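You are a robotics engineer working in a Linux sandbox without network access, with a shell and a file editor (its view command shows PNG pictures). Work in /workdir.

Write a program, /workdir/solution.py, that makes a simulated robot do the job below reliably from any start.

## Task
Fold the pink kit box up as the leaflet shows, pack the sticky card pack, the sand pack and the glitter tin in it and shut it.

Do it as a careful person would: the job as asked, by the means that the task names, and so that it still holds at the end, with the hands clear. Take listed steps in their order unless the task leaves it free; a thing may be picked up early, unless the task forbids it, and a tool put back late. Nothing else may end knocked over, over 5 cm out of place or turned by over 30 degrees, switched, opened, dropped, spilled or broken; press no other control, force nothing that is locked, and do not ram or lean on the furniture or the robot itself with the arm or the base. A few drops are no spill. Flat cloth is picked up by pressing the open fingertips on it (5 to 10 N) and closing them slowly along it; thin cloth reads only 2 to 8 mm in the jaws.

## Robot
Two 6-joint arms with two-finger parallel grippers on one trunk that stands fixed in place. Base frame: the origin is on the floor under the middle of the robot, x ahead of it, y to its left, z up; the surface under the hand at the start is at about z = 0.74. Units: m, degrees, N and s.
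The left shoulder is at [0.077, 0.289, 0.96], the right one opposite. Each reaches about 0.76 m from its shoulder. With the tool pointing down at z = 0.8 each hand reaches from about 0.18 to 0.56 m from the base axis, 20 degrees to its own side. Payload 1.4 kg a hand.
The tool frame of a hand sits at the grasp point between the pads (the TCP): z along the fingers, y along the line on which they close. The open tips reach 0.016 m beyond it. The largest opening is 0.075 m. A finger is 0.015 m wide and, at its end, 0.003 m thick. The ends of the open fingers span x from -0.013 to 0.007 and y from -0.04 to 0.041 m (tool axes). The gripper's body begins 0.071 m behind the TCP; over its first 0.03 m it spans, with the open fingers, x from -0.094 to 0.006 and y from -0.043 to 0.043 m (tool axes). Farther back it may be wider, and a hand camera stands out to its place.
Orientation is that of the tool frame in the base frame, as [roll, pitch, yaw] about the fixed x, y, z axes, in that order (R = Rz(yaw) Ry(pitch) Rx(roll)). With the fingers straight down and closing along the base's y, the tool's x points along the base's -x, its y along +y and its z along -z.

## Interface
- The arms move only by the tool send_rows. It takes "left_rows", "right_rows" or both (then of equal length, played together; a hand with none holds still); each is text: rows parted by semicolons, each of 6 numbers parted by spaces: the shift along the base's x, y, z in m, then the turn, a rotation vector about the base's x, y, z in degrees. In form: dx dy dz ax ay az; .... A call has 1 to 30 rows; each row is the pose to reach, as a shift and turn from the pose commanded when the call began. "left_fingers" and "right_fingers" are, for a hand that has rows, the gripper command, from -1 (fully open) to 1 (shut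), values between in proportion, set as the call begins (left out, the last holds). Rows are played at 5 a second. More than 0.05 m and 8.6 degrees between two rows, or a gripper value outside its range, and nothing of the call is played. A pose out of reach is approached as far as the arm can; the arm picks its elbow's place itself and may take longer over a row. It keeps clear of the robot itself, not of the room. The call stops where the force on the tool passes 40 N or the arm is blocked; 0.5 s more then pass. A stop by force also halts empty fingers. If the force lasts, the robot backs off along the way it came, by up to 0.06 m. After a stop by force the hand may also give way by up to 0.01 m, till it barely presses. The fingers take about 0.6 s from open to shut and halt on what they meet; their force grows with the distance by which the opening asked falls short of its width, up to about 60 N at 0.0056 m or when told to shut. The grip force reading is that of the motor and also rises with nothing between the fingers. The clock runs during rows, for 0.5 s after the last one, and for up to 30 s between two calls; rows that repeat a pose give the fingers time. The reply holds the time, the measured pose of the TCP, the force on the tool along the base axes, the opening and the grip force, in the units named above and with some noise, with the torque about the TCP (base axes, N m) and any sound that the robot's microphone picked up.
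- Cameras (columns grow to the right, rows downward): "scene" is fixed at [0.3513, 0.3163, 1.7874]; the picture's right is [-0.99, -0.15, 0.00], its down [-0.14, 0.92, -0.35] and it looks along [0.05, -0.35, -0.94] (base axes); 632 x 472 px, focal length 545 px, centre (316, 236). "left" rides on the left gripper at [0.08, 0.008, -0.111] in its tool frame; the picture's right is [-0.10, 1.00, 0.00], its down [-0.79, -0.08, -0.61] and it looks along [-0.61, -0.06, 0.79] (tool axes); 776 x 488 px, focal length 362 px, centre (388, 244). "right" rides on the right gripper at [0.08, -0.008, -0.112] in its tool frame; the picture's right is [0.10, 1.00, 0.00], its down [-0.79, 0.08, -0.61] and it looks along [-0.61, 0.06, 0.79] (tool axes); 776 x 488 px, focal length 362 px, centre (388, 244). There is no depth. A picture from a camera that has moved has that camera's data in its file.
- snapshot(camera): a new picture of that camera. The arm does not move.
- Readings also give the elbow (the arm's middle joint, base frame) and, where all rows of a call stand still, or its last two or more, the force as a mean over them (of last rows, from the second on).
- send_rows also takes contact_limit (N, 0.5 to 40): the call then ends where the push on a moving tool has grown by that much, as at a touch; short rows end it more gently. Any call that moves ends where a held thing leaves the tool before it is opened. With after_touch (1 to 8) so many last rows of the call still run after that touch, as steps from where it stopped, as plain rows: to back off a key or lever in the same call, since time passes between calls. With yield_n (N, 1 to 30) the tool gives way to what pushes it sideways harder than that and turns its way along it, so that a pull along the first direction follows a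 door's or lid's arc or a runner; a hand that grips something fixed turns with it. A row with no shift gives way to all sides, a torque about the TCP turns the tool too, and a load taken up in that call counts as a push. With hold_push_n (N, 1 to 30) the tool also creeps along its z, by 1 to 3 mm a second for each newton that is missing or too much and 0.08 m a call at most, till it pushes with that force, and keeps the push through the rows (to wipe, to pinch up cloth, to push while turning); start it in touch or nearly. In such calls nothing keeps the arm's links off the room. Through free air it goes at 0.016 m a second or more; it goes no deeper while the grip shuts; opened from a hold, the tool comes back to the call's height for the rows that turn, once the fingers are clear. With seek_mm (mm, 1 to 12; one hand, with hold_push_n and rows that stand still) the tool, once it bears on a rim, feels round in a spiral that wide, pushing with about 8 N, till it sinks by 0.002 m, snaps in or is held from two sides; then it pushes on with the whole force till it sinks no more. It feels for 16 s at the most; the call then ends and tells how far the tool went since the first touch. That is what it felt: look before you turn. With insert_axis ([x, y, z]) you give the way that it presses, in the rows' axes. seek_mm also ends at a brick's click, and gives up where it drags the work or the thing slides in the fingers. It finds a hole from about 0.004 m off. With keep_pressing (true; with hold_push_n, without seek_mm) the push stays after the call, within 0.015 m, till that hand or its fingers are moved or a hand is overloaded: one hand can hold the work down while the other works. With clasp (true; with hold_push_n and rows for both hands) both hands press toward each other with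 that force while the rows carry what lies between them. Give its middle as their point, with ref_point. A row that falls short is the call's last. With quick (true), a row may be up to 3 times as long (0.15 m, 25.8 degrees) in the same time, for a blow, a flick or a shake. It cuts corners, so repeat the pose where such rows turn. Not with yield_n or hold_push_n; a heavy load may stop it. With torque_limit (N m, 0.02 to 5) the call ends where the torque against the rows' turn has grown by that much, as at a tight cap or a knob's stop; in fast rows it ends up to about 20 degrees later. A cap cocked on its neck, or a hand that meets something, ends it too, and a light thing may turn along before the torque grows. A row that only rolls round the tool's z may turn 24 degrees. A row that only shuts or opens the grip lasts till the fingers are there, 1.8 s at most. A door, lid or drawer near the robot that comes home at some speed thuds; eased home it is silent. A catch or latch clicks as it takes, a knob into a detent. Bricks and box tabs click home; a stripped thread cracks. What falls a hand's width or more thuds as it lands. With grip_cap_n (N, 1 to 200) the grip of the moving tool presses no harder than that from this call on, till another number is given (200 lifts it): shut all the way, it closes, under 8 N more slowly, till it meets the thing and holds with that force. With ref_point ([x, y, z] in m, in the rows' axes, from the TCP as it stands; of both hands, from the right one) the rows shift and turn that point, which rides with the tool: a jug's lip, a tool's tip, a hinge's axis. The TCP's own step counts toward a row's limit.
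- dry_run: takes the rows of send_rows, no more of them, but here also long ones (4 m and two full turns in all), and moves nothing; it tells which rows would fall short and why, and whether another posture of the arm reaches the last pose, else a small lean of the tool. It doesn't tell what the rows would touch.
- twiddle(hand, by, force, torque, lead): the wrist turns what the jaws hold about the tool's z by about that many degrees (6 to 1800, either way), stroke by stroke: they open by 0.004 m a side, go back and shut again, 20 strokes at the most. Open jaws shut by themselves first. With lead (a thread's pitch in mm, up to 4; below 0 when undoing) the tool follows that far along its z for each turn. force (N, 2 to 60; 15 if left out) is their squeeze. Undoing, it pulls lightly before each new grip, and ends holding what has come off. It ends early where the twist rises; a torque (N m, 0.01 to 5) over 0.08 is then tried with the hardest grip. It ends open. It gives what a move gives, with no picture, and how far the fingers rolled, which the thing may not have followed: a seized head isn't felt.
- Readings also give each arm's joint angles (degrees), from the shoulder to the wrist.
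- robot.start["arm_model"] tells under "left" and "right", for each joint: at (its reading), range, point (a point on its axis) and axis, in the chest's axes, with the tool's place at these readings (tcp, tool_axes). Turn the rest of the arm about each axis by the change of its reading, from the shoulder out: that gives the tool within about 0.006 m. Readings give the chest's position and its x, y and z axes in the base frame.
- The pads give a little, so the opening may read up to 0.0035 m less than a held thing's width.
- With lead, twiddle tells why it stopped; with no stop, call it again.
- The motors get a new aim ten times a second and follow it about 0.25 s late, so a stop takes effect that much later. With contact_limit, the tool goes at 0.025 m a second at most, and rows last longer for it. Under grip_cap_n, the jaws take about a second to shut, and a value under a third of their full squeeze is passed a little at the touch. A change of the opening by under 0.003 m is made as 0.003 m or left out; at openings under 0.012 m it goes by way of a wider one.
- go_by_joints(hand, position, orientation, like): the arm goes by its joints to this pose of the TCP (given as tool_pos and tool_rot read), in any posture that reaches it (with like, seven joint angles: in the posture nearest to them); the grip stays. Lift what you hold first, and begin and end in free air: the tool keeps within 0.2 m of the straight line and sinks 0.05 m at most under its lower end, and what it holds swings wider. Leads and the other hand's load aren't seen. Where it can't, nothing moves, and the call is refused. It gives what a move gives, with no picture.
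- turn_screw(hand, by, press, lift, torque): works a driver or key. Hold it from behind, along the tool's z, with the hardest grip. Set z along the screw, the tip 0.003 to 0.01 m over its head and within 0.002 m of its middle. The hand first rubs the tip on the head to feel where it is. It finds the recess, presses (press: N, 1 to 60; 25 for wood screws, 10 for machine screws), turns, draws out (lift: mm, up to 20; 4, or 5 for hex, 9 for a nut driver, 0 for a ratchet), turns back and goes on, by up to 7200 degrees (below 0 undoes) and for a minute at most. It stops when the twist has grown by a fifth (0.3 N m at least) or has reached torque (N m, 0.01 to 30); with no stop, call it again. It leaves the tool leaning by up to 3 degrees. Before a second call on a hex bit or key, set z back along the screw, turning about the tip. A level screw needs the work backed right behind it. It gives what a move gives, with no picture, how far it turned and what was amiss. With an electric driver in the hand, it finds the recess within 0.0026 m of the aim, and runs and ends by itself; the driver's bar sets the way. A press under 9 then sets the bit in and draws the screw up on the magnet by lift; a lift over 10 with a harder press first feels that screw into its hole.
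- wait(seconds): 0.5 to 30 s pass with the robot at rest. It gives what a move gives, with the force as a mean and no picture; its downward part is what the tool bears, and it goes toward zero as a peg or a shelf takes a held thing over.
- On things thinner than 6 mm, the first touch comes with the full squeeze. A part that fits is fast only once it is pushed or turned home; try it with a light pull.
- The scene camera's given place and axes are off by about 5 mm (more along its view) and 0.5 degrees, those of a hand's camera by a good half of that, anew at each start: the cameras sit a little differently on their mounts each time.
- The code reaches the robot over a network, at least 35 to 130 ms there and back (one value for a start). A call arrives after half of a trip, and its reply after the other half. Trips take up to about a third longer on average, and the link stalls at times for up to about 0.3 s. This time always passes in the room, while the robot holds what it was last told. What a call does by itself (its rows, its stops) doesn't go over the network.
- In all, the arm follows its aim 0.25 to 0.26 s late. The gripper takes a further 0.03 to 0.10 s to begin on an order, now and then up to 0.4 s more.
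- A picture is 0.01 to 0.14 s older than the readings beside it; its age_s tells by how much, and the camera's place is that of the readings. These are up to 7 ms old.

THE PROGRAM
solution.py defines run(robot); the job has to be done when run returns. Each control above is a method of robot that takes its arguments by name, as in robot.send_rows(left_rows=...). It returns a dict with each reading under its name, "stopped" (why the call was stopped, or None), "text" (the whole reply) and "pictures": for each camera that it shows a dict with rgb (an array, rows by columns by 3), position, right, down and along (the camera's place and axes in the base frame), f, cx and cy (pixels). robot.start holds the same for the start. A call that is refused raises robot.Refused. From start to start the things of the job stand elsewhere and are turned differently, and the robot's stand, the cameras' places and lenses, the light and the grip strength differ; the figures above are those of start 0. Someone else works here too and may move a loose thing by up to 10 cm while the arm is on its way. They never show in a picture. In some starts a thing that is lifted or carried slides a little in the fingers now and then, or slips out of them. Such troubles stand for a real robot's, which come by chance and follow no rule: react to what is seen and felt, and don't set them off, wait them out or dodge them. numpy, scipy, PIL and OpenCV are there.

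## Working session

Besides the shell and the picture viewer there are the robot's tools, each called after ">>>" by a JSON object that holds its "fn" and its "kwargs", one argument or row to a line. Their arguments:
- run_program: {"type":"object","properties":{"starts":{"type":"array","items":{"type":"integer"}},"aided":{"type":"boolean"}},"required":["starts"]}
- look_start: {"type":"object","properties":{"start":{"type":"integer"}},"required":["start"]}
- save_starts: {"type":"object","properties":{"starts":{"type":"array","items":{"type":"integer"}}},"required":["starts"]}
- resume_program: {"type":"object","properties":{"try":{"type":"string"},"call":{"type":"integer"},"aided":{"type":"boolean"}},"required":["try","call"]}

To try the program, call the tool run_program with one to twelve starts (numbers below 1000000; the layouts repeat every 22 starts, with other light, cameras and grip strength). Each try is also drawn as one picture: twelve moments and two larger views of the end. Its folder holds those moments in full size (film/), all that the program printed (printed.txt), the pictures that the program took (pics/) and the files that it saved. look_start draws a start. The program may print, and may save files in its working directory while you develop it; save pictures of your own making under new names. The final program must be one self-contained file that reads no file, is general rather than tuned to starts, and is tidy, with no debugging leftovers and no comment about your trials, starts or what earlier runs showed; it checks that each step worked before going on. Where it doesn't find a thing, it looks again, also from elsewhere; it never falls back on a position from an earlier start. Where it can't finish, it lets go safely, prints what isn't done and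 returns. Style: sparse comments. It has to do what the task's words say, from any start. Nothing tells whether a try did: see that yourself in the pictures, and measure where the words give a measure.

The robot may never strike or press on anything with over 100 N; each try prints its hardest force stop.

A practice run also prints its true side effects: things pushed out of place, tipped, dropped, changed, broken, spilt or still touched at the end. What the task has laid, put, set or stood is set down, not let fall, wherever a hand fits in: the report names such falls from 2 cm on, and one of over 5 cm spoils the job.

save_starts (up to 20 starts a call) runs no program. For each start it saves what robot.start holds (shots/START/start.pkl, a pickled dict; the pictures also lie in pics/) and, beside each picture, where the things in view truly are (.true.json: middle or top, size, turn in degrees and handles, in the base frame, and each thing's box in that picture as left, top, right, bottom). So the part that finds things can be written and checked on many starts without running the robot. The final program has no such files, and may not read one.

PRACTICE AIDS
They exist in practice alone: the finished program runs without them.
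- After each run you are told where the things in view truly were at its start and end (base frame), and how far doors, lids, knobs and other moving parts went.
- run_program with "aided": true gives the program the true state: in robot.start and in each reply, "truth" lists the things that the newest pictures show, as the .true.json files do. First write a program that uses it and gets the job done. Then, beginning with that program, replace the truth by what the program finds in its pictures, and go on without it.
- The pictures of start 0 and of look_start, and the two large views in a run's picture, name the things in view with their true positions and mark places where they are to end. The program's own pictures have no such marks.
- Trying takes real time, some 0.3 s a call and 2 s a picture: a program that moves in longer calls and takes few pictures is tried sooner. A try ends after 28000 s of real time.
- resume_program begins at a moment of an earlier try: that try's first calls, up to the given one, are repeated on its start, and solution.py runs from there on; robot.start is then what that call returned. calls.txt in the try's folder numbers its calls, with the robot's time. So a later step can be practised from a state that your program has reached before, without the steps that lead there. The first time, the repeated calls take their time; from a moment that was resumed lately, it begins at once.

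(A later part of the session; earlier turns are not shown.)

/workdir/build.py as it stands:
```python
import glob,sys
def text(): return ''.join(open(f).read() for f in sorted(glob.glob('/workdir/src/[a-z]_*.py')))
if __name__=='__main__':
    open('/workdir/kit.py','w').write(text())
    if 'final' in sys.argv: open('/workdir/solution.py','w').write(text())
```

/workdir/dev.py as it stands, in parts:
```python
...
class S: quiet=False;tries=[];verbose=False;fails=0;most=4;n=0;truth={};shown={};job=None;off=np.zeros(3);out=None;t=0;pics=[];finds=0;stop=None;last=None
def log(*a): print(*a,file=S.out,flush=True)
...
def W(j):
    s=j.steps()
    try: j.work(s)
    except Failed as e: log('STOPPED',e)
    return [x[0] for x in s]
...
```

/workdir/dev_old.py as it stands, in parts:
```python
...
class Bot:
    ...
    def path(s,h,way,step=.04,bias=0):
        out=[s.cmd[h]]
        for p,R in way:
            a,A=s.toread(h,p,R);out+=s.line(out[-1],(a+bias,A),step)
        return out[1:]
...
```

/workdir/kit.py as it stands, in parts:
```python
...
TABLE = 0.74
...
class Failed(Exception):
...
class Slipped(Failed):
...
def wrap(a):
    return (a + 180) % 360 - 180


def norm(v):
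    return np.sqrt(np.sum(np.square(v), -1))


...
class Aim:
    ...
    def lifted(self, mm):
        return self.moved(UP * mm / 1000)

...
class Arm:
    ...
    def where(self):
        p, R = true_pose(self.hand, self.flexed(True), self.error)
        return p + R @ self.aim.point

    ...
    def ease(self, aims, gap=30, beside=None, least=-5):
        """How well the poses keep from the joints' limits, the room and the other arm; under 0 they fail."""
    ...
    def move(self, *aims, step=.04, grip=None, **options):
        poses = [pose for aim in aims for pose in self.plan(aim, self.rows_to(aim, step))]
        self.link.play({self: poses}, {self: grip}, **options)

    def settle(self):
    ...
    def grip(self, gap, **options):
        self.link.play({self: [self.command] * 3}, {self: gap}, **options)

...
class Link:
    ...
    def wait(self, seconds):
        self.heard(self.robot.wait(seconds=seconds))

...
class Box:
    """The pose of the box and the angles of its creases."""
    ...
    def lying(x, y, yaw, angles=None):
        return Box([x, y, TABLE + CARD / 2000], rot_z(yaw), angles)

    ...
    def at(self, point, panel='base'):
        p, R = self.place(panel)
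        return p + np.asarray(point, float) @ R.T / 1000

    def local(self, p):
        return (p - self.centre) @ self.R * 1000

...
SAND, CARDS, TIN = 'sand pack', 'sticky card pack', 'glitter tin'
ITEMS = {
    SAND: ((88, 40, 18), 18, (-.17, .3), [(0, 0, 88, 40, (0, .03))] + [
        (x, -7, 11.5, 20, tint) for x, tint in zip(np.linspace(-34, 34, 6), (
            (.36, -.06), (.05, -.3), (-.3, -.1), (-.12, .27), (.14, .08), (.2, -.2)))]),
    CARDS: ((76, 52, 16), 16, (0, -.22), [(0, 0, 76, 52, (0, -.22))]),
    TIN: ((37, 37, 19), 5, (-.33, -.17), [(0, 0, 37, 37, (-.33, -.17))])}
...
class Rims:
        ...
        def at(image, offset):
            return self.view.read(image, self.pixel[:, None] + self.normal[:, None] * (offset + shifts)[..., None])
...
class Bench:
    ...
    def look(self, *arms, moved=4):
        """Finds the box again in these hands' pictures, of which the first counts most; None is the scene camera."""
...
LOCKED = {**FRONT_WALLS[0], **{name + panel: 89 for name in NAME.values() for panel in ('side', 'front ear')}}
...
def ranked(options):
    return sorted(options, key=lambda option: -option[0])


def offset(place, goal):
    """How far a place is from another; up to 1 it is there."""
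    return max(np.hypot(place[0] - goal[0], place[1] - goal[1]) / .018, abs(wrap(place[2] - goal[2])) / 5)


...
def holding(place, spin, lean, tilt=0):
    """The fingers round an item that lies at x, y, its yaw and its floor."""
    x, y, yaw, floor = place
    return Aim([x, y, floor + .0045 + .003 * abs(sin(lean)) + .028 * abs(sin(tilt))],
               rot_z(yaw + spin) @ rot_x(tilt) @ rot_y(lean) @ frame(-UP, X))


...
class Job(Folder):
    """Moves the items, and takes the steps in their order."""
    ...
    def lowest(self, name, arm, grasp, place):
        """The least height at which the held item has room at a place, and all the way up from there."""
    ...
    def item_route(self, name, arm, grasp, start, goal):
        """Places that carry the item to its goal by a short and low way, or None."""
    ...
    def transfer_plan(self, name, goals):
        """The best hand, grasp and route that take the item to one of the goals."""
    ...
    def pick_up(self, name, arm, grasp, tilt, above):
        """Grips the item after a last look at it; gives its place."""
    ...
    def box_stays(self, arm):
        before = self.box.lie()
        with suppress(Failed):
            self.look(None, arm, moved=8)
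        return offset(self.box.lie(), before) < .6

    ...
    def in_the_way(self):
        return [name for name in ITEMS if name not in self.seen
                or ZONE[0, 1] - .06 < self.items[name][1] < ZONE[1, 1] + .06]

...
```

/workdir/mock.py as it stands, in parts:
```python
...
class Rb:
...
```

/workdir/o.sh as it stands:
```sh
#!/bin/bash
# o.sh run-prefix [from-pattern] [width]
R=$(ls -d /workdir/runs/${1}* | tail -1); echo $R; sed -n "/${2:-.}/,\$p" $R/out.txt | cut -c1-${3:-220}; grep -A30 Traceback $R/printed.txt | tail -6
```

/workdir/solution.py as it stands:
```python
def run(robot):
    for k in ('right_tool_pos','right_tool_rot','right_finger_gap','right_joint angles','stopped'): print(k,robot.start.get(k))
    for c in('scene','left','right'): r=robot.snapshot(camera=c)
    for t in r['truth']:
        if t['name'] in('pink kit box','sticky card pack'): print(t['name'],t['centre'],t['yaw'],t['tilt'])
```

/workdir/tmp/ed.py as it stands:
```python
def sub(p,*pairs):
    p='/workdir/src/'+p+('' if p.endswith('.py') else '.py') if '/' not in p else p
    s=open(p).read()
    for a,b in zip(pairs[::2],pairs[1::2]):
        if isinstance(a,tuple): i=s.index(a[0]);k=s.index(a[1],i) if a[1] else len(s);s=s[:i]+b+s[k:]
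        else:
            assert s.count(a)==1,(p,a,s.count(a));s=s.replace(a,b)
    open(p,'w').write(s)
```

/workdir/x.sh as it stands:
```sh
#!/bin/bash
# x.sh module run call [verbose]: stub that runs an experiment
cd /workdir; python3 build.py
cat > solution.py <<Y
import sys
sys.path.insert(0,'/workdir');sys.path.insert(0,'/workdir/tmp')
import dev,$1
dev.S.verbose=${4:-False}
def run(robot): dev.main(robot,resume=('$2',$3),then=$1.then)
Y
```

```bash
cd /workdir && cat > tmp/e104.py <<'E'
import sys;sys.path.insert(0,'/workdir/tmp')
from ed import sub
sub('h_pack',
("    def item_route(","    def transfer_plan("),
'''    def item_route(self, name, arm, grasp, start, goal):
        """Places that carry the item to its goal by a short and low way, straight or round the lid; or None."""
        found, halfway = (-np.inf, None), (start + goal) / 2
        ways = [[start[:3], [*halfway[:2], yaw], goal[:3]] for yaw in (halfway[2], start[2], goal[2])]
        for x, yaw in product((165, -165), halfway[2] + wrap(self.box.yaw() + np.arange(0, 360, 90) - halfway[2])):
            corners = sorted([self.box.at((x, y, 0))[:2] for y in (40, 290)], key=lambda at: norm(at - start[:2]))
            ways.append([start[:3], *[[*at, yaw] for at in corners], goal[:3]])
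        for way in map(np.array, ways):
            legs = np.cumsum([0, *norm(np.diff(way, axis=0) / [.025, .025, 20]) + .01])
            if -legs[-1] / 4 - 3 <= found[0]:
                continue
            places = np.transpose([np.interp(np.linspace(0, legs[-1], int(legs[-1]) + 3), legs, each) for each in way.T])
            least = np.array([self.lowest(name, arm, grasp, place) for place in places])
            least = np.max([np.r_[least[1:], 0], least, np.r_[0, least[:-1]]], 0)
            route = np.c_[places, np.minimum(np.maximum.accumulate(least), np.maximum.accumulate(least[::-1])[::-1])]
            worth = -legs[-1] / 4 - 100 * (least.max() - TABLE)
            if worth > found[0] and arm.ease([holding(place, *grasp) for place in route], ITEMS[name][0][1], least=0) > 0:
                found = worth, route
        return found[1]

''')
E
python3 tmp/e104.py && python3 build.py && python3 tmp/rt2.py 0 20
```

```text
stic [ 0.43 -0.46 82.62] right (180, 12) 0.8s xmin 0.43 min 20 3:99 3:86 3:66 3:48 3:42 6:39 12:30 14:21 14:20 14:20 14:20 14:22 14:28 12:28 11:29 10:29 9:20 7:19 7:22 6:21
stic [   0.43   -0.46 -108.23] right (0, 12) 0.9s xmin 0.43 min 20 3:98 3:88 3:70 3:52 3:41 4:39 10:33 14:24 14:20 14:19 14:19 14:20 14:28 13:31 11:31 10:31 9:20 7:20 7:22 6:21
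sand [ 0.38 -0.46 61.42] right (180, 0) 0.8s xmin 0.37 min 20 3:96 3:73 3:51 3:36 4:34 6:37 12:28 13:20 13:19 13:19 13:19 13:19 13:26 13:29 11:29 10:29 8:21 6:20 6:20
stic [   0.38    0.39 -100.9 ] left (0, 12) 0.3s xmin 0.38 min 20 3:99 3:99 3:99 3:99 3:99 3:94 3:78 3:74 3:74 3:74 3:58 3:40 5:31 7:22 7:20 7:19 7:19 7:20
stic [  0.43  -0.46 140.22] right (0, 12) 0.8s xmin 0.43 min 20 3:99 3:86 3:72 3:59 3:47 3:43 9:34 14:23 14:19 14:19 14:19 14:23 14:29 12:29 11:29 10:30 9:20 7:19 7:22 6:21
sand [   0.43   -0.46 -100.68] right (0, 0) 0.8s xmin 0.38 min 20 3:98 3:84 3:61 3:42 4:31 6:31 10:34 14:22 15:19 15:19 15:20 15:20 15:21 15:22 9:22 9:25 9:26 7:20 6:20
stic [  0.38  -0.46 135.53] right (0, 12) 0.7s xmin 0.38 min 20 3:99 3:94 3:78 3:62 3:49 3:42 6:35 14:24 14:19 14:20 14:19 14:20 14:25 14:32 9:31 7:20 7:19 7:19 7:23 6:21
stic [   0.38    0.39 -105.31] left (0, 12) 0.3s xmin 0.38 min 20 3:99 3:99 3:99 3:99 3:99 3:90 3:75 3:75 3:75 3:74 3:54 3:39 6:29 7:21 7:19 7:20 7:19 7:20
sand [  0.48  -0.46 159.16] right (0, 0) 0.8s xmin 0.37 min 20 3:98 3:86 3:71 3:61 3:44 3:42 9:35 13:21 13:20 13:20 13:20 13:20 13:25 12:29 8:29 7:27 6:22 6:20 6:20 6:20
stic [  0.38  -0.46 -92.89] right (180, 12) 0.8s xmin 0.38 min 20 3:65 3:45 3:32 4:21 4:19 4:20 12:29 13:20 13:19 13:19 13:19 13:20 13:26 12:24 8:23 7:24 7:19 7:19 7:19 7:22 6:21
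stic [  0.38  -0.46 -30.72] right (180, 12) 0.8s xmin 0.38 min 20 3:99 3:95 3:85 3:76 3:63 3:46 3:44 14:32 15:21 15:20 15:20 15:19 15:22 15:31 10:26 8:20 7:20 7:20 7:24 6:21
sand [  0.48   0.39 -93.55] left (180, 0) 0.4s xmin 0.37 min 20 3:99 3:99 3:99 3:99 3:99 3:99 3:79 3:75 3:70 3:59 3:41 6:29 7:20 7:20 7:20 7:19 7:19 7:22
stic [  0.43  -0.46 116.05] right (0, 12) 0.7s xmin 0.43 min 20 3:77 3:59 3:43 3:32 3:24 4:24 12:29 13:20 13:20 13:20 13:20 13:20 13:29 12:28 9:27 8:24 7:20 7:19 7:21 6:21
stic [  0.48  -0.46 -97.63] right (0, 12) 0.8s xmin 0.44 min 20 3:93 3:83 3:70 3:51 3:33 6:36 13:26 13:20 13:19 13:19 13:19 13:20 13:29 12:32 11:31 10:32 8:20 7:20 7:21 6:22
sand [ 0.38 -0.46 92.86] right (0, 0) 0.8s xmin 0.36 min 20 3:99 3:86 3:73 3:60 3:50 3:44 3:33 7:33 13:27 14:20 14:20 14:20 14:20 14:25 14:29 12:29 11:29 10:29 9:22 7:20 6:20
stic [  0.38   0.39 -96.18] left (0, 12) 0.4s xmin 0.38 min 20 3:99 3:99 3:99 3:99 3:99 3:87 3:73 3:73 3:73 3:74 3:55 3:39 6:29 7:21 7:19 7:20 7:19 7:20
stic [  0.38  -0.46 -76.2 ] right (180, 12) 0.8s xmin 0.38 min 20 3:70 3:50 3:37 4:30 6:23 6:23 13:32 15:21 15:19 15:20 15:19 15:19 15:25 14:28 10:26 9:23 7:20 7:20 7:23 6:21
sand [  0.38  -0.46 -95.39] right (0, 0) 0.8s xmin 0.36 min 20 3:92 3:78 3:55 3:38 4:34 6:35 12:31 14:20 14:20 14:21 14:21 14:20 14:22 14:30 12:30 10:30 9:27 7:20 6:20
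stic [  0.48  -0.46 -33.66] right (180, 12) 0.7s xmin 0.44 min 20 3:83 3:69 3:56 3:40 3:37 6:37 14:25 15:19 15:19 15:19 15:20 15:26 14:31 13:32 11:32 10:27 7:22 7:22 6:21
stic [   0.38    0.39 -106.02] left (0, 12) 0.3s xmin 0.38 min 20 3:99 3:99 3:99 3:99 3:99 3:99 3:87 3:74 3:74 3:74 3:61 3:42 5:32 7:22 7:20 7:19 7:19 7:20
```

```bash
cd /workdir && cat > tmp/rt3.py <<'E'
import sys;sys.path.insert(0,'/workdir')
from mock import *
A={**LOCKED,'left back ear':90,'right back ear':90,'back wall':24,'lid':3,'left lid wing':87,'right lid wing':87,'lid flap':69}
j=Job(Rb(107));j.box=Box.lying(.415,-.015,180,A);name=CARDS;j.items={name:(.38,-.455,-100,TABLE)}
for lean in (0,12,24):
  for x in (.23,.25,.27,.56,.58):
    s=''
    for yaw in range(0,360,30):
        h=[j.lowest(name,j.right,(0,lean),[x,y,yaw]) for y in(-.3,-.25,-.2,-.15,-.1,-.05)]
        e=j.right.ease([holding([x,y,yaw,max(h)],0,lean) for y in(-.3,-.25,-.2,-.15,-.1,-.05)],52) if max(h)<9 else -99
        s+=' %3d:%2.0f/%3.0f'%(yaw,min(99,(max(h)-TABLE)*100),e)
    print(lean,x,s)
E
python3 tmp/rt3.py
```

```text
0 0.23    0: 3/-64  30: 3/-24  60: 3/-13  90: 3/ -6 120: 3/ -6 150: 3/-20 180: 3/-20 210: 3/-20 240: 3/ -6 270: 3/-12 300: 3/-13 330: 3/-24
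0 0.25    0: 3/-64  30: 3/-25  60: 3/ -8  90: 3/-13 120: 3/  1 150: 4/-12 180: 5/-12 210: 5/-11 240: 3/  3 270: 3/ -5 300: 3/-10 330: 3/-25
0 0.27    0: 3/-64  30: 3/-26  60: 3/ -7  90: 4/-10 120: 6/  2 150: 7/ -2 180: 5/ -7 210: 7/  1 240: 6/  2 270: 3/  1 300: 3/ -6 330: 3/-26
0 0.56    0: 5/-64  30: 7/-31  60: 6/ -5  90:99/-99 120:99/-99 150:99/-99 180:99/-99 210:99/-99 240:99/-99 270:99/-99 300:99/-99 330:99/-99
0 0.58    0:99/-99  30:99/-99  60:99/-99  90:99/-99 120:99/-99 150:99/-99 180:99/-99 210:99/-99 240:99/-99 270:99/-99 300:99/-99 330:99/-99
12 0.23    0: 4/-64  30: 4/-33  60: 3/ -7  90: 3/-15 120: 3/-13 150: 3/-30 180: 3/-30 210: 3/-30 240: 3/-13 270: 3/-11 300: 3/ -7 330: 4/-33
12 0.25    0: 4/-64  30: 4/-33  60: 3/-18  90: 3/-11 120: 3/ -4 150: 3/-23 180: 3/-30 210: 3/-23 240: 3/ -8 270: 3/ -9 300: 3/ -9 330: 4/-33
12 0.27    0: 4/-64  30: 4/-34  60: 4/-17  90: 3/ -9 120: 6/ -4 150: 4/-13 180: 3/-20 210: 4/-13 240: 5/ -7 270: 3/ -3 300: 4/ -5 330: 4/-34
12 0.56    0:99/-99  30:99/-99  60:99/-99  90:99/-99 120:99/-99 150:99/-99 180:99/-99 210:99/-99 240:99/-99 270:99/-99 300:99/-99 330:99/-99
12 0.58    0:99/-99  30:99/-99  60:99/-99  90:99/-99 120:99/-99 150:99/-99 180:99/-99 210:99/-99 240:99/-99 270:99/-99 300:99/-99 330:99/-99
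24 0.23    0: 7/-64  30: 7/-41  60: 3/-15  90: 3/-14 120: 3/-18 150: 3/-42 180: 3/-43 210: 3/-42 240: 3/-18 270: 3/ -6 300: 3/-15 330: 6/-41
24 0.25    0: 7/-64  30: 7/-40  60: 5/-14  90: 3/-11 120: 3/ -8 150: 3/-32 180: 3/-41 210: 3/-32 240: 3/ -8 270: 3/-10 300: 6/-14 330: 6/-40
24 0.27    0: 7/-64  30: 7/-40  60: 5/-13  90: 3/ -8 120: 3/ -4 150: 3/-22 180: 3/-31 210: 3/-22 240: 4/-11 270: 3/ -3 300: 6/-13 330: 6/-40
24 0.56    0:99/-99  30:99/-99  60:99/-99  90:99/-99 120:99/-99 150: 7/-99 180: 7/  9 210: 6/ 15 240: 6/  7 270:99/-99 300:99/-99 330:99/-99
24 0.58    0:99/-99  30:99/-99  60:99/-99  90:99/-99 120:99/-99 150:99/-99 180: 7/ -3 210: 6/  2 240: 6/-99 270:99/-99 300:99/-99 330:99/-99
```

```bash
cd /workdir && cat > tmp/e105.py <<'E'
import sys;sys.path.insert(0,'/workdir/tmp')
from ed import sub
sub('h_pack',
("    def item_route(","    def transfer_plan("),
'''    def item_route(self, name, arm, grasp, start, goal):
        """Places that carry the item to its goal as low as it can go, or None."""
        t = np.linspace(0, 1, int(norm(goal[:2] - start[:2]) / .025 + abs(goal[2] - start[2]) / 20) + 3)
        for pace in (1, .4, 2.5):
            places = start[:3] + (goal - start)[:3] * np.c_[t, t, t ** pace]
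            least = np.array([self.lowest(name, arm, grasp, place) for place in places])
            least = np.max([np.r_[least[1:], 0], least, np.r_[0, least[:-1]]], 0)
            route = np.c_[places, np.minimum(np.maximum.accumulate(least), np.maximum.accumulate(least[::-1])[::-1])]
            if least.max() < np.inf and arm.ease([holding(place, *grasp) for place in route], ITEMS[name][0][1], least=0) > 0:
                return route
        return None

''',
"in ranked(options)[:12]:","in ranked(options)[:30]:")
E
python3 tmp/e105.py && python3 build.py && python3 tmp/rt2.py 1 20 | cut -c1-70; cat > tmp/slip.py <<'E'
import dev
from kit import *
WHERE=-.19
def then(self):
    f=Job.transfer
    def transfer(self,name,arm,grasp,tilt,goal,route):
        Job.transfer=f
        place=self.pick_up(name,arm,grasp,tilt,route[0]);pick=holding(place,*grasp,tilt)
        k=np.argmin(abs(route[:,1]-WHERE));dev.log('route',route[:,3]*1000,k)
        arm.move(pick.lifted(15),*[holding(e,*grasp) for e in route[:k+1]],step=.03)
        arm.grip(70);self.link.wait(1)
        self.items[name]=(*arm.where()[:2],goal[2],goal[3])
        raise Slipped('sabotage')
    Job.transfer=transfer;dev.S.most=8
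    return dev.W(self)
E
grep "=== .*pack\|spot" runs/095_start69/out.txt runs/095_start87/out.txt runs/095_start76/out.txt | grep -A1 "=== .*pack" | cut -c1-120 | head -20; ./x.sh slip 095_start69 566
```

```text
stic [  0.38  -0.46 -32.69] right (180, 12) 0.3s xmin 0.38 min 20 3:99
stic [   0.48   -0.46 -104.41] right (0, 12) 0.4s xmin 0.44 min 20 3:9
sand [ 0.38 -0.46 -5.33] right (180, 0) 0.3s xmin 0.36 min 20 3:99 3:9
stic [   0.38    0.39 -100.91] left (0, 12) 0.3s xmin 0.38 min 20 3:99
stic [  0.48  -0.46 -14.64] right (180, 12) 0.3s xmin 0.45 min 20 3:96
sand [   0.43   -0.46 -102.49] right (0, 0) 0.3s xmin 0.36 min 20 3:85
stic [  0.48  -0.46 108.85] right (0, 12) 0.3s xmin 0.44 min 20 3:74 3
stic [   0.38    0.39 -103.57] left (0, 12) 0.3s xmin 0.38 min 20 3:99
sand [  0.48  -0.46 109.82] right (0, 0) 0.4s xmin 0.36 min 20 3:87 3:
stic [   0.43   -0.46 -100.73] right (0, 12) 0.4s xmin 0.43 min 20 3:9
stic [   0.48   -0.46 -103.8 ] right (0, 12) 0.4s xmin 0.44 min 20 3:9
sand [  0.48   0.39 -99.66] left (180, 0) 0.3s xmin 0.37 min 20 3:99 3
stic [  0.43  -0.46 -43.05] right (180, 12) 0.3s xmin 0.43 min 20 3:90
stic [  0.43  -0.46 -95.91] right (180, 12) 0.4s xmin 0.43 min 20 3:67
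sand [ 0.48 -0.46 94.73] right (180, 0) 0.3s xmin 0.38 min 20 3:94 3:7
stic [  0.38   0.39 -98.67] left (0, 12) 0.3s xmin 0.38 min 20 3:99 3:
stic [  0.38  -0.46 -77.83] right (180, 12) 0.3s xmin 0.38 min 20 3:89
sand [   0.38   -0.46 -102.88] right (0, 0) 0.3s xmin 0.37 min 20 3:86
stic [   0.43   -0.46 -132.23] right (0, 12) 0.3s xmin 0.43 min 20 3:9
stic [   0.38    0.39 -107.8 ] left (0, 12) 0.3s xmin 0.38 min 20 3:99
runs/095_start69/out.txt:=== #566 pack  t=842 real=1194 [421 -17 -180]
runs/095_start69/out.txt:#570 spot sp left [359 355 105 740] err [1 0] 0 
--
runs/095_start69/out.txt:=== #602 pack  t=889 real=1244 [419 -16 -179]
runs/095_start69/out.txt:#606 spot scp right [376 -453 7 740] err [-1 2] 0 
--
runs/095_start69/out.txt:=== #639 pack  t=940 real=1297 [419 -17 -179]
runs/095_start69/out.txt:#643 spot gt left [483 389 0 740] err [0 0] 68 
--
runs/095_start87/out.txt:=== #557 pack  t=779 real=1089 [416 -18 -180]
runs/095_start87/out.txt:#560 spot sp left [375 386 10 740] err [2 -1] 0 
--
runs/095_start87/out.txt:=== #592 pack  t=822 real=1131 [415 -18 -180]
runs/095_start87/out.txt:#596 spot scp right [374 -455 133 740] err [-4 1] 0 
--
runs/095_start87/out.txt:=== #628 pack  t=869 real=1186 [415 -18 -180]
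runs/095_start87/out.txt:#630 spot gt left [484 384 0 740] err [0 -2] -59 
--
runs/095_start76/out.txt:=== #553 pack  t=772 real=1111 [414 -15 179]
runs/095_start76/out.txt:#557 spot sp left [373 384 322 740] err [2 -1] 0 
```

>>> {"fn": "resume_program", "kwargs": {
  "try": "095_start69",
  "call": 566,
  "aided": true
}}

```text
start 69: the program ran to its end; ended at 1157 s after 226 calls; force stops 0; side effects: kit cards was dropped, not set down; sticky card pack was let fall 10 cm into its place; picture: runs/103_start69/film.png
truly, at the start (base frame, m): pink kit box middle [0.337, -0.063, 0.741], turned -117.0 degrees; sticky card pack middle [0.31, -0.341, 0.748], turned -173.0 degrees; pink kit box inside top [0.339, -0.063, 0.743], turned -117.0 degrees; sand pack middle [0.358, 0.359, 0.749], turned 105.0 degrees; glitter tin middle [0.582, 0.167, 0.749], turned 111.0 degrees; pink kit box right side middle [0.292, -0.151, 0.741], turned to -0.0 degrees (shut 90.0, open 0.0); pink kit box right back ear middle [0.373, -0.192, 0.741], turned to 0.0 degrees (shut 90.0, open 0.0); pink kit box back wall middle [0.419, -0.105, 0.741], turned to -0.0 degrees (shut 90.0, open 0.0); pink kit box front wall middle [0.256, -0.02, 0.741], turned to -0.0 degrees (shut 90.0, open 0.0); pink kit box right front ear middle [0.208, -0.107, 0.741], turned to -0.0 degrees (shut 90.0, open 0.0); pink kit box wall top middle [0.233, -0.009, 0.741], turned to -0.0 degrees (shut 90.0, open 0.0); pink kit box left front ear middle [0.299, 0.069, 0.741], turned to -0.0 degrees (shut 90.0, open 0.0); pink kit box left side middle [0.383, 0.026, 0.741], turned to -0.0 degrees (shut 90.0, open 0.0); pink kit box inner wall middle [0.21, 0.003, 0.741], turned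 to 0.0 degrees (shut 90.0, open 0.0); pink kit box left back ear middle [0.464, -0.016, 0.741], turned to 0.0 degrees (shut 90.0, open 0.0); pink kit box right lid wing middle [0.458, -0.225, 0.741], turned to 0.0 degrees (shut 90.0, open 0.0)
truly, at the end (base frame, m): pink kit box middle [0.418, -0.014, 0.773], turned -179.0 degrees; sticky card pack middle [0.417, -0.179, 0.751], turned -173.0 degrees; pink kit box inside top [0.418, -0.016, 0.773], turned -179.0 degrees; sand pack middle [0.358, 0.359, 0.749], turned 105.0 degrees; glitter tin middle [0.482, 0.393, 0.749], turned 112.0 degrees; pink kit box lid flap middle [0.422, -0.255, 0.758], turned to 68.2 degrees (shut 90.0, open 0.0); pink kit box right lid wing middle [0.348, -0.189, 0.758], turned to 87.2 degrees (shut 90.0, open 0.0); pink kit box lid middle [0.421, -0.185, 0.741], turned to -0.0 degrees (shut 90.0, open 0.0); pink kit box left lid wing middle [0.494, -0.186, 0.758], turned to 87.5 degrees (shut 90.0, open 0.0); pink kit box right back ear middle [0.368, -0.084, 0.764], turned to 91.1 degrees (shut 90.0, open 0.0); pink kit box back wall middle [0.42, -0.098, 0.741], turned to 26.8 degrees (shut 90.0, open 0.0); pink kit box front wall middle [0.417, 0.038, 0.824], turned to 89.4 degrees (shut 90.0, open 0.0); pink kit box wall top middle [0.417, 0.024, 0.843], turned to 79.9 degrees (shut 90.0, open 0.0); pink kit box right side middle [0.341, -0.026, 0.793], turned to 88.7 degrees (shut 90.0, open 0.0); pink kit box inner wall middle [0.417, 0.031, 0.822], turned to 99.0 degrees (shut 90.0, open 0.0); pink kit box left back ear middle [0.471, -0.082, 0.764], turned to 90.7 degrees (shut 90.0, open 0.0)
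truly, parts that move: pink kit box right side turns from 90 (shut) to 0 (open) degrees: -0 at the start, -0 to 149.2 on the way, 88.7 at the end; pink kit box right back ear turns from 90 (shut) to 0 (open) degrees: 0 at the start, -30.5 to 162.6 on the way, 91.1 at the end; pink kit box back wall turns from 90 (shut) to 0 (open) degrees: -0 at the start, -0.8 to 35 on the way, 26.8 at the end; pink kit box front wall turns from 90 (shut) to 0 (open) degrees: -0 at the start, -0.1 to 90.7 on the way, 89.4 at the end; pink kit box right front ear turns from 90 (shut) to 0 (open) degrees: -0 at the start, -29.9 to 158.8 on the way, 89.6 at the end; pink kit box wall top turns from 90 (shut) to 0 (open) degrees: -0 at the start, -0 to 95 on the way, 79.9 at the end; pink kit box left front ear turns from 90 (shut) to 0 (open) degrees: -0 at the start, -33.6 to 157.8 on the way, 89.6 at the end; pink kit box left side turns from 90 (shut) to 0 (open) degrees: -0 at the start, -0 to 150 on the way, 88.7 at the end
Trouble: sabotage
Trouble: the box has been moved
Trouble: the box has been moved
Trouble: the box has been moved
Trouble: the box has been moved
Trouble: the box has been moved
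Trouble: the box has been moved
Trouble: the box has been moved
```

```bash
cd /workdir && ./o.sh 103 | head -60
```

```text
/workdir/runs/103_start69
=== #567 pack  t=843 real=1 [421 -17 -180]
#571 spot scp right [375 -454 7 740] err [-1 1] 0 
#575 spot scp right [375 -454 7 740] err [-2 1] 0 
route [770.  770.  770.  770.  770.  770.  846.4 864.4 864.7 864.7 864.7 864.7 858.9 814.4 805.5 805.5 805.5 805.5 805.3 800.9 800.9] 12
#582 pack:2254 R e[-1 2 0] F[1 -2 0] g51.2 scp=[420 -180 870 -176 0]
#583 grip:384>pack R e[0 2 1] F[0 -1 -1] g70.2 BOX=[418 -17 776 -179 30] scp=[418 -182 751 -173 0] bw=30
!!! FAILED  sabotage pack:2254>transfer:13
#588 look slr 0.58 moved[-2 18] -1.6 err[-4 14] -3 lf+5 bw+4  
=== #589 pack  t=875 real=34 [422 -35 178]
#593 spot scp right [419 -182 6 740] err [0 4] -1 
#597 spot scp right [418 -184 6 740] err [-1 2] -1 
#604 transfer:2173>pack R e[-3 0 -4] F[0 0 9] g51.3 BOX=[418 -8 741 -179 0] scp=[457 -16 810 179 1]
#605 settle:381>transfer R e[2 3 -5] F[-1 -1 15] g51.3 scp=[452 -18 809 178 1]
#606 settle:381>transfer R e[5 4 -7] F[-2 -1 16] g51.3
#608 look sr 0.96 moved[5 -23] 2.1 err[1 0] -0 lf+5  
#609 transfer:2183>pack R e[4 2 -2] F[-1 -1 0] g51.3 BOX=[418 -13 767 -179 22] scp=[417 -183 765 -174 1]
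#610 transfer:2184>pack R e[1 2 -1] F[0 -1 0] g51.3 BOX=[418 -17 775 -179 29] scp=[419 -182 751 -174 0]
!!! FAILED  the box has been moved pack:2254>transfer:2176
#617 look slr 0.60 moved[-4 20] -1.9 err[-3 13] -2 lf+5 bw+5  
=== #618 pack  t=916 real=83 [422 -32 179]
#622 spot scp right [420 -180 6 740] err [1 4] 0 
#626 spot scp right [417 -183 6 740] err [-2 1] 0 
#631 grip:384>pick_up R e[1 1 -1] F[-1 0 5] g51.2 scp=[418 -179 751 -174 0]
#633 transfer:2173>pack R e[-3 -1 -2] F[0 0 6] g51.2 BOX=[418 -6 741 -179 0] scp=[457 -12 811 179 1] bw=28
#634 settle:381>transfer R e[1 2 -3] F[0 -1 5] g51.2 scp=[453 -14 811 179 0]
#635 settle:381>transfer R e[5 3 -4] F[-3 -1 17] g51.2 scp=[449 -15 809 179 1]
#637 look sr 0.96 moved[5 -22] 1.9 err[1 -1] -0 lf+5  
#638 transfer:2183>pack R e[6 5 -2] F[-2 -2 8] g51.2 BOX=[418 -11 766 -179 21] scp=[414 -182 766 -173 1]
#639 transfer:2184>pack R e[2 4 -1] F[-1 -2 4] g51.2 BOX=[418 -14 774 -179 28] scp=[418 -181 751 -173 0]
!!! FAILED  the box has been moved pack:2254>transfer:2176
#646 look slr 0.57 moved[-4 18] -1.8 err[-3 9] -2 lf+8 llw+4  
=== #647 pack  t=956 real=131 [421 -27 179]
#651 spot scp right [419 -185 7 740] err [0 0] 0 
#655 spot scp right [420 -182 6 740] err [1 3] -1 
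#656 pick_up:2155>transfer R e[8 2 1] F[-3 -1 -6] g70.2
#662 transfer:2173>pack R e[0 1 -2] F[1 1 9] g51.2 BOX=[418 -6 741 -179 0] scp=[450 -8 812 179 0]
#666 look sr 0.94 moved[3 -18] 1.7 err[0 -1] -1 lf+8   scp=[447 -10 809 179 1]
#667 transfer:2183>pack R e[8 2 0] F[-2 0 -2] g51.2 BOX=[418 -10 765 -179 20] scp=[413 -180 766 -174 1]
#668 transfer:2184>pack R e[4 0 -1] F[-1 0 0] g51.3 BOX=[418 -14 773 -179 27] scp=[416 -179 751 -174 0]
!!! FAILED  the box has been moved pack:2254>transfer:2176
#675 look slr 0.60 moved[-4 22] -1.8 err[-4 12] -2 lf+7 llw+5 bw+5 2.2s 
=== #676 pack  t=998 real=179 [422 -31 179]
#680 spot scp right [418 -181 6 740] err [1 3] 0 
#684 spot scp right [419 -182 6 740] err [2 1] 0 
#691 transfer:2173>pack R e[-1 1 -4] F[2 1 17] g51.3 BOX=[418 -6 741 -179 0] scp=[451 -12 811 180 1]
#695 look sr 0.94 moved[5 -21] 1.9 err[0 0] -0 llw+5 lf+7  
#696 transfer:2183>pack R e[9 4 -3] F[-1 -1 12] g51.0 BOX=[418 -12 769 -179 24] scp=[410 -181 760 -173 3]
#697 transfer:2184>pack R e[3 1 2] F[-1 -1 -1] g51.0 BOX=[418 -14 773 -179 27] scp=[415 -179 751 -173 0]
!!! FAILED  the box has been moved pack:2254>transfer:2176
#704 look slr 0.58 moved[-3 17] -1.8 err[-3 9] -2 lf+8 llw+5  
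=== #705 pack  t=1035 real=224 [422 -27 179]
#709 spot scp right [416 -182 7 740] err [0 1] 0 
#713 spot scp right [418 -182 6 740] err [2 1] -1 
#714 pick_up:2155>transfer R e[9 5 -2] F[-1 -1 9] g70.0
#720 transfer:2173>pack R e[0 -1 -2] F[1 2 10] g51.2 BOX=[418 -6 741 -179 0] scp=[452 -7 811 179 1]
#721 settle:381>transfer R e[2 4 -5] F[1 0 13] g51.2 scp=[449 -9 809 179 0]
#724 look sr 0.93 moved[4 -17] 1.9 err[0 0] -0 llw+5 l+4 lf+8  
#725 transfer:2183>pack R e[6 2 -3] F[-1 -1 -2] g51.2 BOX=[418 -11 766 -179 21] scp=[414 -181 764 -174 1]
#726 transfer:2184>pack R e[3 1 -1] F[-1 0 -2] g51.2 BOX=[418 -14 773 -179 27] scp=[417 -180 751 -174 0]
```

View /workdir/runs/103_start69/film.png

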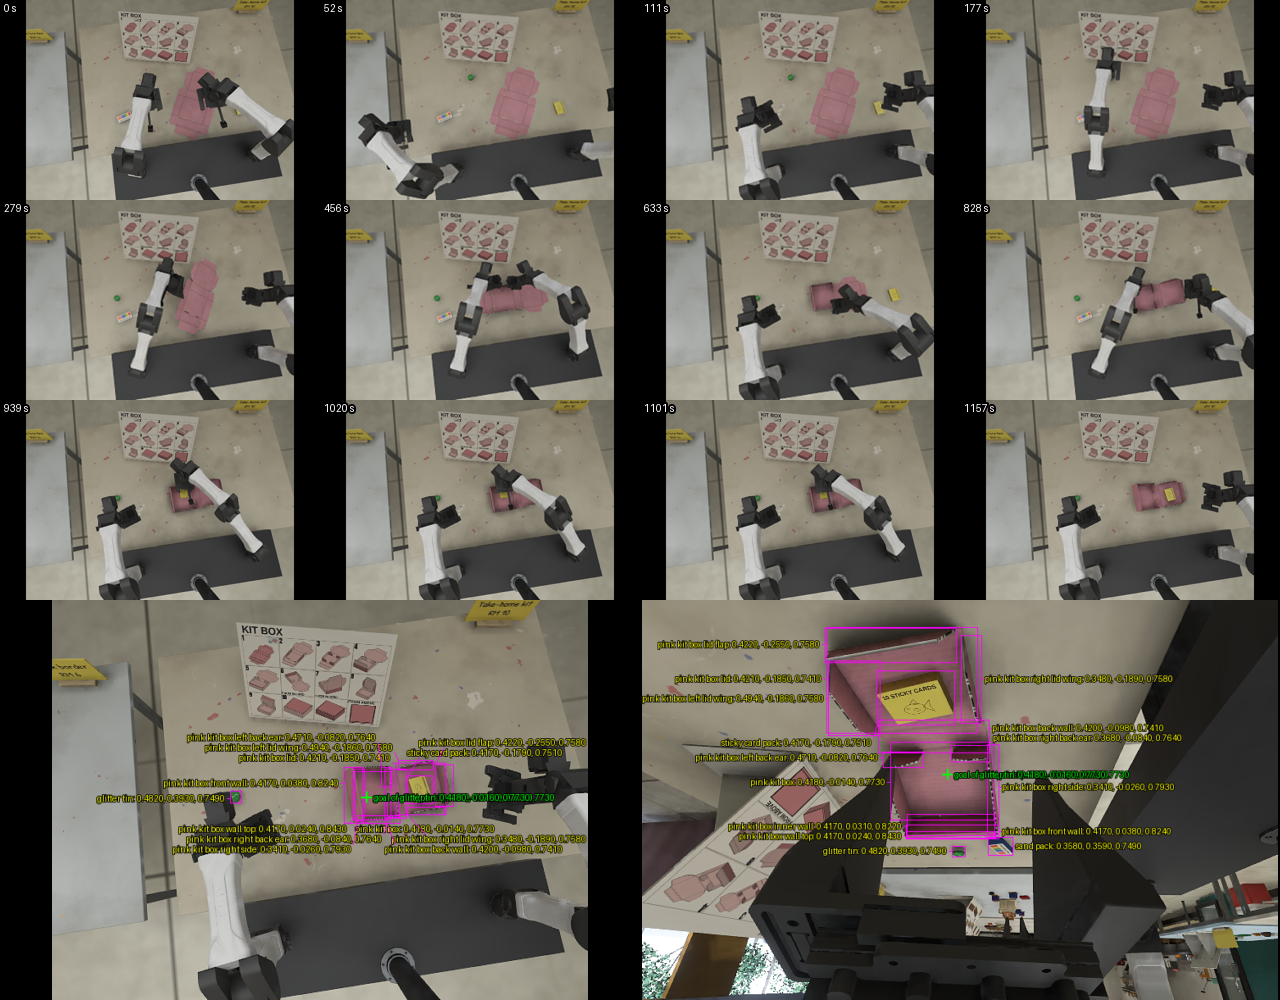

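```bash
cd /workdir && cat > tmp/e106.py <<'E'
import sys;sys.path.insert(0,'/workdir/tmp')
from ed import sub
sub('h_pack',
("    def box_stays(","    def in_the_way("),
'''    def follow_box(self, name, arm, grasp, goal):
        """Looks at the box before an item goes in, and takes the item after it; gives the goal as it now is."""
        for _ in range(3):
            before, last = self.box, goal
            arm.settle()
            with suppress(Failed):
                self.look(arm, None, moved=8)
            goal = np.r_[self.box.at(before.local(np.r_[last[:2], TABLE]))[:2],
                         last[2] + wrap(self.box.yaw() - before.yaw()), last[3]]
            if offset(goal, last) < .4:
                return goal
            route = self.item_route(name, arm, grasp, last, goal)
            if route is None or arm.ease([holding(goal, *grasp)]) <= 0:
                break
            arm.move(*[holding(each, *grasp) for each in route], step=.03, holding=True)
        raise Failed('the box doesn\\'t stay in its place')

    def transfer(self, name, arm, grasp, tilt, goal, route):
        """Takes an item to its goal, or back to where it lay if it doesn't get there."""
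        place = self.pick_up(name, arm, grasp, tilt, route[0])
        pick = holding(place, *grasp, tilt)
        try:
            arm.move(pick.lifted(15), *[holding(each, *grasp) for each in route], step=.03, holding=True)
            if goal[3] > TABLE:
                goal = self.follow_box(name, arm, grasp, goal)
        except Slipped:
            self.items[name] = (*arm.where()[:2], goal[2], goal[3])
            raise
        except Failed:
            back = route[np.argmin(norm(route[:, :2] - arm.where()[:2]))::-1]
            free = self.item_route(name, arm, grasp, back[0], place)
            arm.move(*[holding(each, *grasp) for each in (back if free is None else free)], pick.lifted(15), step=.03)
            arm.move(pick, step=.005)
            raise
        self.items[name], put = tuple(goal), holding(goal, *grasp)
        arm.move(put.lifted(1000 * (arm.aim.p - put.p)[2]))
        arm.settle()
        arm.move(put.lifted(8), step=.015, holding=True)
        arm.settle()
        arm.move(put.lifted(-1), step=.004)
        arm.grip(ITEMS[name][0][1] + 7, grip_cap_n=200)
        arm.move(put.lifted(60))

''')
E
python3 tmp/e106.py && ./x.sh slip 095_start69 566
```

```text
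(no output)
```

>>> {"fn": "resume_program", "kwargs": {
  "try": "095_start69",
  "call": 566,
  "aided": true
}}

```text
start 69: the program ran to its end; ended at 1236 s after 290 calls; force stops 0; side effects: none; picture: runs/104_start69/film.png
truly, at the start (base frame, m): pink kit box middle [0.337, -0.063, 0.741], turned -117.0 degrees; sticky card pack middle [0.31, -0.341, 0.748], turned -173.0 degrees; pink kit box inside top [0.339, -0.063, 0.743], turned -117.0 degrees; sand pack middle [0.358, 0.359, 0.749], turned 105.0 degrees; glitter tin middle [0.582, 0.167, 0.749], turned 111.0 degrees; pink kit box right side middle [0.292, -0.151, 0.741], turned to -0.0 degrees (shut 90.0, open 0.0); pink kit box right back ear middle [0.373, -0.192, 0.741], turned to 0.0 degrees (shut 90.0, open 0.0); pink kit box back wall middle [0.419, -0.105, 0.741], turned to -0.0 degrees (shut 90.0, open 0.0); pink kit box front wall middle [0.256, -0.02, 0.741], turned to -0.0 degrees (shut 90.0, open 0.0); pink kit box right front ear middle [0.208, -0.107, 0.741], turned to -0.0 degrees (shut 90.0, open 0.0); pink kit box wall top middle [0.233, -0.009, 0.741], turned to -0.0 degrees (shut 90.0, open 0.0); pink kit box left front ear middle [0.299, 0.069, 0.741], turned to -0.0 degrees (shut 90.0, open 0.0); pink kit box left side middle [0.383, 0.026, 0.741], turned to -0.0 degrees (shut 90.0, open 0.0); pink kit box inner wall middle [0.21, 0.003, 0.741], turned to 0.0 degrees (shut 90.0, open 0.0); pink kit box left back ear middle [0.464, -0.016, 0.741], turned to 0.0 degrees (shut 90.0, open 0.0); pink kit box right lid wing middle [0.458, -0.225, 0.741], turned to 0.0 degrees (shut 90.0, open 0.0)
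truly, at the end (base frame, m): pink kit box inside top [0.414, 0.006, 0.743], turned -178.0 degrees; pink kit box wall top middle [0.412, 0.074, 0.787], turned to 80.0 degrees (shut 90.0, open 0.0); pink kit box front wall middle [0.412, 0.077, 0.764], turned to 89.4 degrees (shut 90.0, open 0.0); pink kit box inner wall middle [0.412, 0.07, 0.765], turned to 99.0 degrees (shut 90.0, open 0.0); pink kit box lid flap middle [0.412, 0.067, 0.765], turned to 89.2 degrees (shut 90.0, open 0.0); pink kit box back wall middle [0.417, -0.061, 0.764], turned to 90.4 degrees (shut 90.0, open 0.0); pink kit box right lid wing middle [0.342, 0.003, 0.768], turned to 87.5 degrees (shut 90.0, open 0.0); pink kit box right side middle [0.338, 0.005, 0.764], turned to 89.3 degrees (shut 90.0, open 0.0); pink kit box lid middle [0.414, 0.003, 0.785], turned to 91.1 degrees (shut 90.0, open 0.0); pink kit box left side middle [0.491, 0.011, 0.764], turned to 89.2 degrees (shut 90.0, open 0.0)
truly, parts that move: pink kit box right side turns from 90 (shut) to 0 (open) degrees: -0 at the start, -0 to 89.3 on the way, 89.3 at the end; pink kit box right back ear turns from 90 (shut) to 0 (open) degrees: 0 at the start, 0 to 91.5 on the way, 90.7 at the end; pink kit box back wall turns from 90 (shut) to 0 (open) degrees: -0 at the start, -0 to 90.6 on the way, 90.4 at the end; pink kit box front wall turns from 90 (shut) to 0 (open) degrees: -0 at the start, -0 to 90.6 on the way, 89.4 at the end; pink kit box right front ear turns from 90 (shut) to 0 (open) degrees: -0 at the start, -0 to 89.7 on the way, 89.7 at the end; pink kit box wall top turns from 90 (shut) to 0 (open) degrees: -0 at the start, -0 to 80 on the way, 80 at the end; pink kit box left front ear turns from 90 (shut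) to 0 (open) degrees: -0 at the start, -0 to 89.8 on the way, 89.6 at the end; pink kit box left side turns from 90 (shut) to 0 (open) degrees: -0 at the start, -0 to 89.2 on the way, 89.2 at the end
Trouble: sabotage
Trouble: the box doesn't stay in its place
Trouble: the box doesn't stay in its place
Trouble: the box doesn't stay in its place
```

```bash
cd /workdir && ./o.sh 104 . 170 | head -70
```

```text
/workdir/runs/104_start69
=== #567 pack  t=843 real=1 [421 -17 -180]
#571 spot scp right [374 -455 7 740] err [-2 0] 0 
#575 spot scp right [375 -455 7 740] err [-2 0] 0 
route [770.  770.  770.  770.  770.  770.  845.2 864.3 864.7 864.7 864.7 864.7 859.3 815.6 805.5 805.5 805.5 805.5 805.3 800.9 800.9] 12
#582 pack:2266 R e[0 2 0] F[1 -2 2] g51.2 scp=[419 -180 866 -176 3]
#583 grip:384>pack R e[0 2 0] F[0 -1 2] g70.0 BOX=[419 -16 776 -179 30] scp=[419 -181 751 -173 0] bw=30
!!! FAILED  sabotage pack:2266>transfer:13
#588 look slr 0.58 moved[-2 17] -1.2 err[-4 14] -2 lf+5 bw+4 2.3s 
=== #589 pack  t=875 real=34 [423 -34 179]
#593 spot scp right [421 -181 6 740] err [1 4] -1 
#597 spot scp right [420 -184 6 740] err [0 1] -1 
#604 transfer:2184>pack R e[-3 -1 -1] F[1 0 -1] g51.2 BOX=[418 -7 741 -179 0] scp=[457 -15 809 179 4]
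#605 settle:381>follow_box R e[5 4 -5] F[-2 -1 17] g51.2 scp=[450 -18 806 179 2]
#606 settle:381>follow_box R e[3 2 -1] F[0 0 5] g51.2 scp=[452 -17 810 179 3]
#608 look rs 0.97 moved[6 -23] 2.4 err[2 0] 0 lf+5  
#609 transfer:2193>pack R e[2 2 0] F[0 -1 -4] g51.2 BOX=[418 -13 769 -179 23] scp=[420 -183 764 -174 3]
#610 transfer:2194>pack R e[1 2 1] F[0 -1 -2] g51.3 BOX=[418 -16 775 -179 29] scp=[421 -183 751 -174 0]
!!! FAILED  the box doesn't stay in its place pack:2266>transfer:2186>follow_box:2177
#617 look slr 0.60 moved[-5 22] -2.1 err[-4 13] -2 lf+6 bw+5  
=== #618 pack  t=916 real=87 [422 -33 179]
#622 spot scp right [422 -183 6 740] err [0 4] 0 
#626 spot scp right [420 -185 6 740] err [-1 2] 0 
#633 transfer:2184>pack R e[-5 -2 -1] F[2 0 -7] g51.2 BOX=[418 -7 741 -179 0] scp=[457 -12 808 180 5] bw=28
#634 settle:381>follow_box R e[6 4 -3] F[-2 -1 10] g51.2 scp=[448 -17 806 179 3]
#637 look rs 0.95 moved[5 -22] 2.0 err[1 0] 0 lf+6   scp=[451 -15 805 179 3]
#638 transfer:2193>pack R e[6 5 -1] F[-2 -2 6] g51.2 BOX=[418 -13 769 -179 24] scp=[417 -185 761 -173 3]
#639 transfer:2194>pack R e[2 4 3] F[0 -2 -1] g51.2 BOX=[418 -15 774 -179 28] scp=[421 -184 751 -173 0]
!!! FAILED  the box doesn't stay in its place pack:2266>transfer:2186>follow_box:2177
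#646 look slr 0.60 moved[-4 22] -1.9 err[-4 13] -2 lf+6 llw+5 bw+5  
=== #647 pack  t=957 real=138 [422 -32 179]
#651 spot scp right [422 -184 6 740] err [1 4] -1 
#655 spot scp right [422 -186 6 740] err [0 2] -1 
#662 transfer:2184>pack R e[-2 1 -5] F[-2 0 28] g51.3 BOX=[418 -7 741 -179 0] scp=[455 -13 811 179 1]
#663 settle:381>follow_box R e[2 3 -6] F[-2 -1 20] g51.3 scp=[451 -15 809 179 0]
#666 look rs 0.97 moved[6 -22] 1.8 err[2 -1] 0 llw+5 lf+6  
#667 transfer:2193>pack R e[3 3 0] F[-1 -1 -1] g51.3 BOX=[418 -11 765 -179 20] scp=[420 -183 767 -173 1]
#668 transfer:2194>pack R e[2 2 -1] F[-1 -1 3] g51.3 BOX=[418 -15 773 -179 27] scp=[421 -183 751 -173 0]
!!! FAILED  the box doesn't stay in its place pack:2266>transfer:2186>follow_box:2177
#675 look slr 0.60 moved[-5 19] -1.9 err[-3 12] -2 lf+6 l+4 llw+6 bw+4  
=== #676 pack  t=997 real=187 [422 -29 179]
#680 spot scp right [422 -182 6 740] err [1 3] -1 
#684 spot scp right [423 -183 6 740] err [2 2] -1 
#690 transfer:2184>pack R e[-3 -2 -3] F[2 1 4] g51.3 BOX=[418 -4 741 -179 0] scp=[452 -8 810 -179 1]
#694 look rs 0.94 moved[4 -21] 1.9 err[0 1] 0 llw+5 lf+6  
#695 follow_box:2176>transfer R e[-3 0 -2] F[1 0 -2] g51.3 scp=[448 12 811 -178 0]
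#696 settle:381>follow_box R e[3 2 -4] F[0 -1 5] g51.3 scp=[443 10 809 -178 1]
#699 look rs 0.94 moved[1 -1] 0.2 err[1 -1] 0 llw+4 lf+5   scp=[445 13 812 -178 0]
#703 transfer:2199>pack R e[2 3 -2] F[0 0 5] g51.3 scp=[444 12 761 -178 0]
#704 settle:381>transfer R e[-3 -2 -1] F[0 0 -4] g51.3 scp=[448 15 760 -178 0]
#705 settle:381>transfer R e[2 2 -4] F[0 0 4] g51.3 scp=[443 11 757 -178 1]
#706 transfer:2201>pack R e[1 2 -2] F[0 0 3] g51.3 scp=[444 12 751 -178 0]
#708 transfer:2203>pack R e[-7 -2 -5] F[3 1 5] g59.3
#712 look slr 0.93 moved[-1 0] -0.3 err[0 0] -0  
=== #713 pack  t=1038 real=236 [419 -7 -179]
#717 spot scp left [447 7 2 742] err [3 -2] 0 
#721 look slr 0.95 moved[1 0] 0.6 err[1 0] 0  
=== #722 pack  t=1049 real=245 [418 -7 -179]
#726 spot sp left [359 356 105 740] err [1 0] 0 
#730 spot sp left [360 355 104 740] err [1 -1] -1 
#737 transfer:2184>pack L e[0 3 -1] F[0 -1 -6] g39.4 sp=[378 -11 816 91 1]
#741 look ls 0.93 moved[0 0] -0.0 err[0 1] 0  
#743 settle:381>transfer L e[0 -2 -1] F[0 1 2] g39.4 sp=[377 -8 816 92 0]
#745 transfer:2199>pack L e[1 0 0] F[-1 0 -4] g39.4 sp=[377 -9 761 92 0]
#748 transfer:2201>pack L e[0 0 0] F[0 0 -3] g39.4 sp=[377 -9 752 92 0]
#754 look slr 0.94 moved[1 -2] -0.3 err[0 -1] 0  
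=== #755 pack  t=1089 real=294 [417 -6 -179]
#759 spot sp left [376 -16 91 742] err [0 -3] -1 
#763 look slr 0.95 moved[1 1] 0.2 err[1 0] 0  
=== #764 pack  t=1100 real=304 [416 -7 -179]
```

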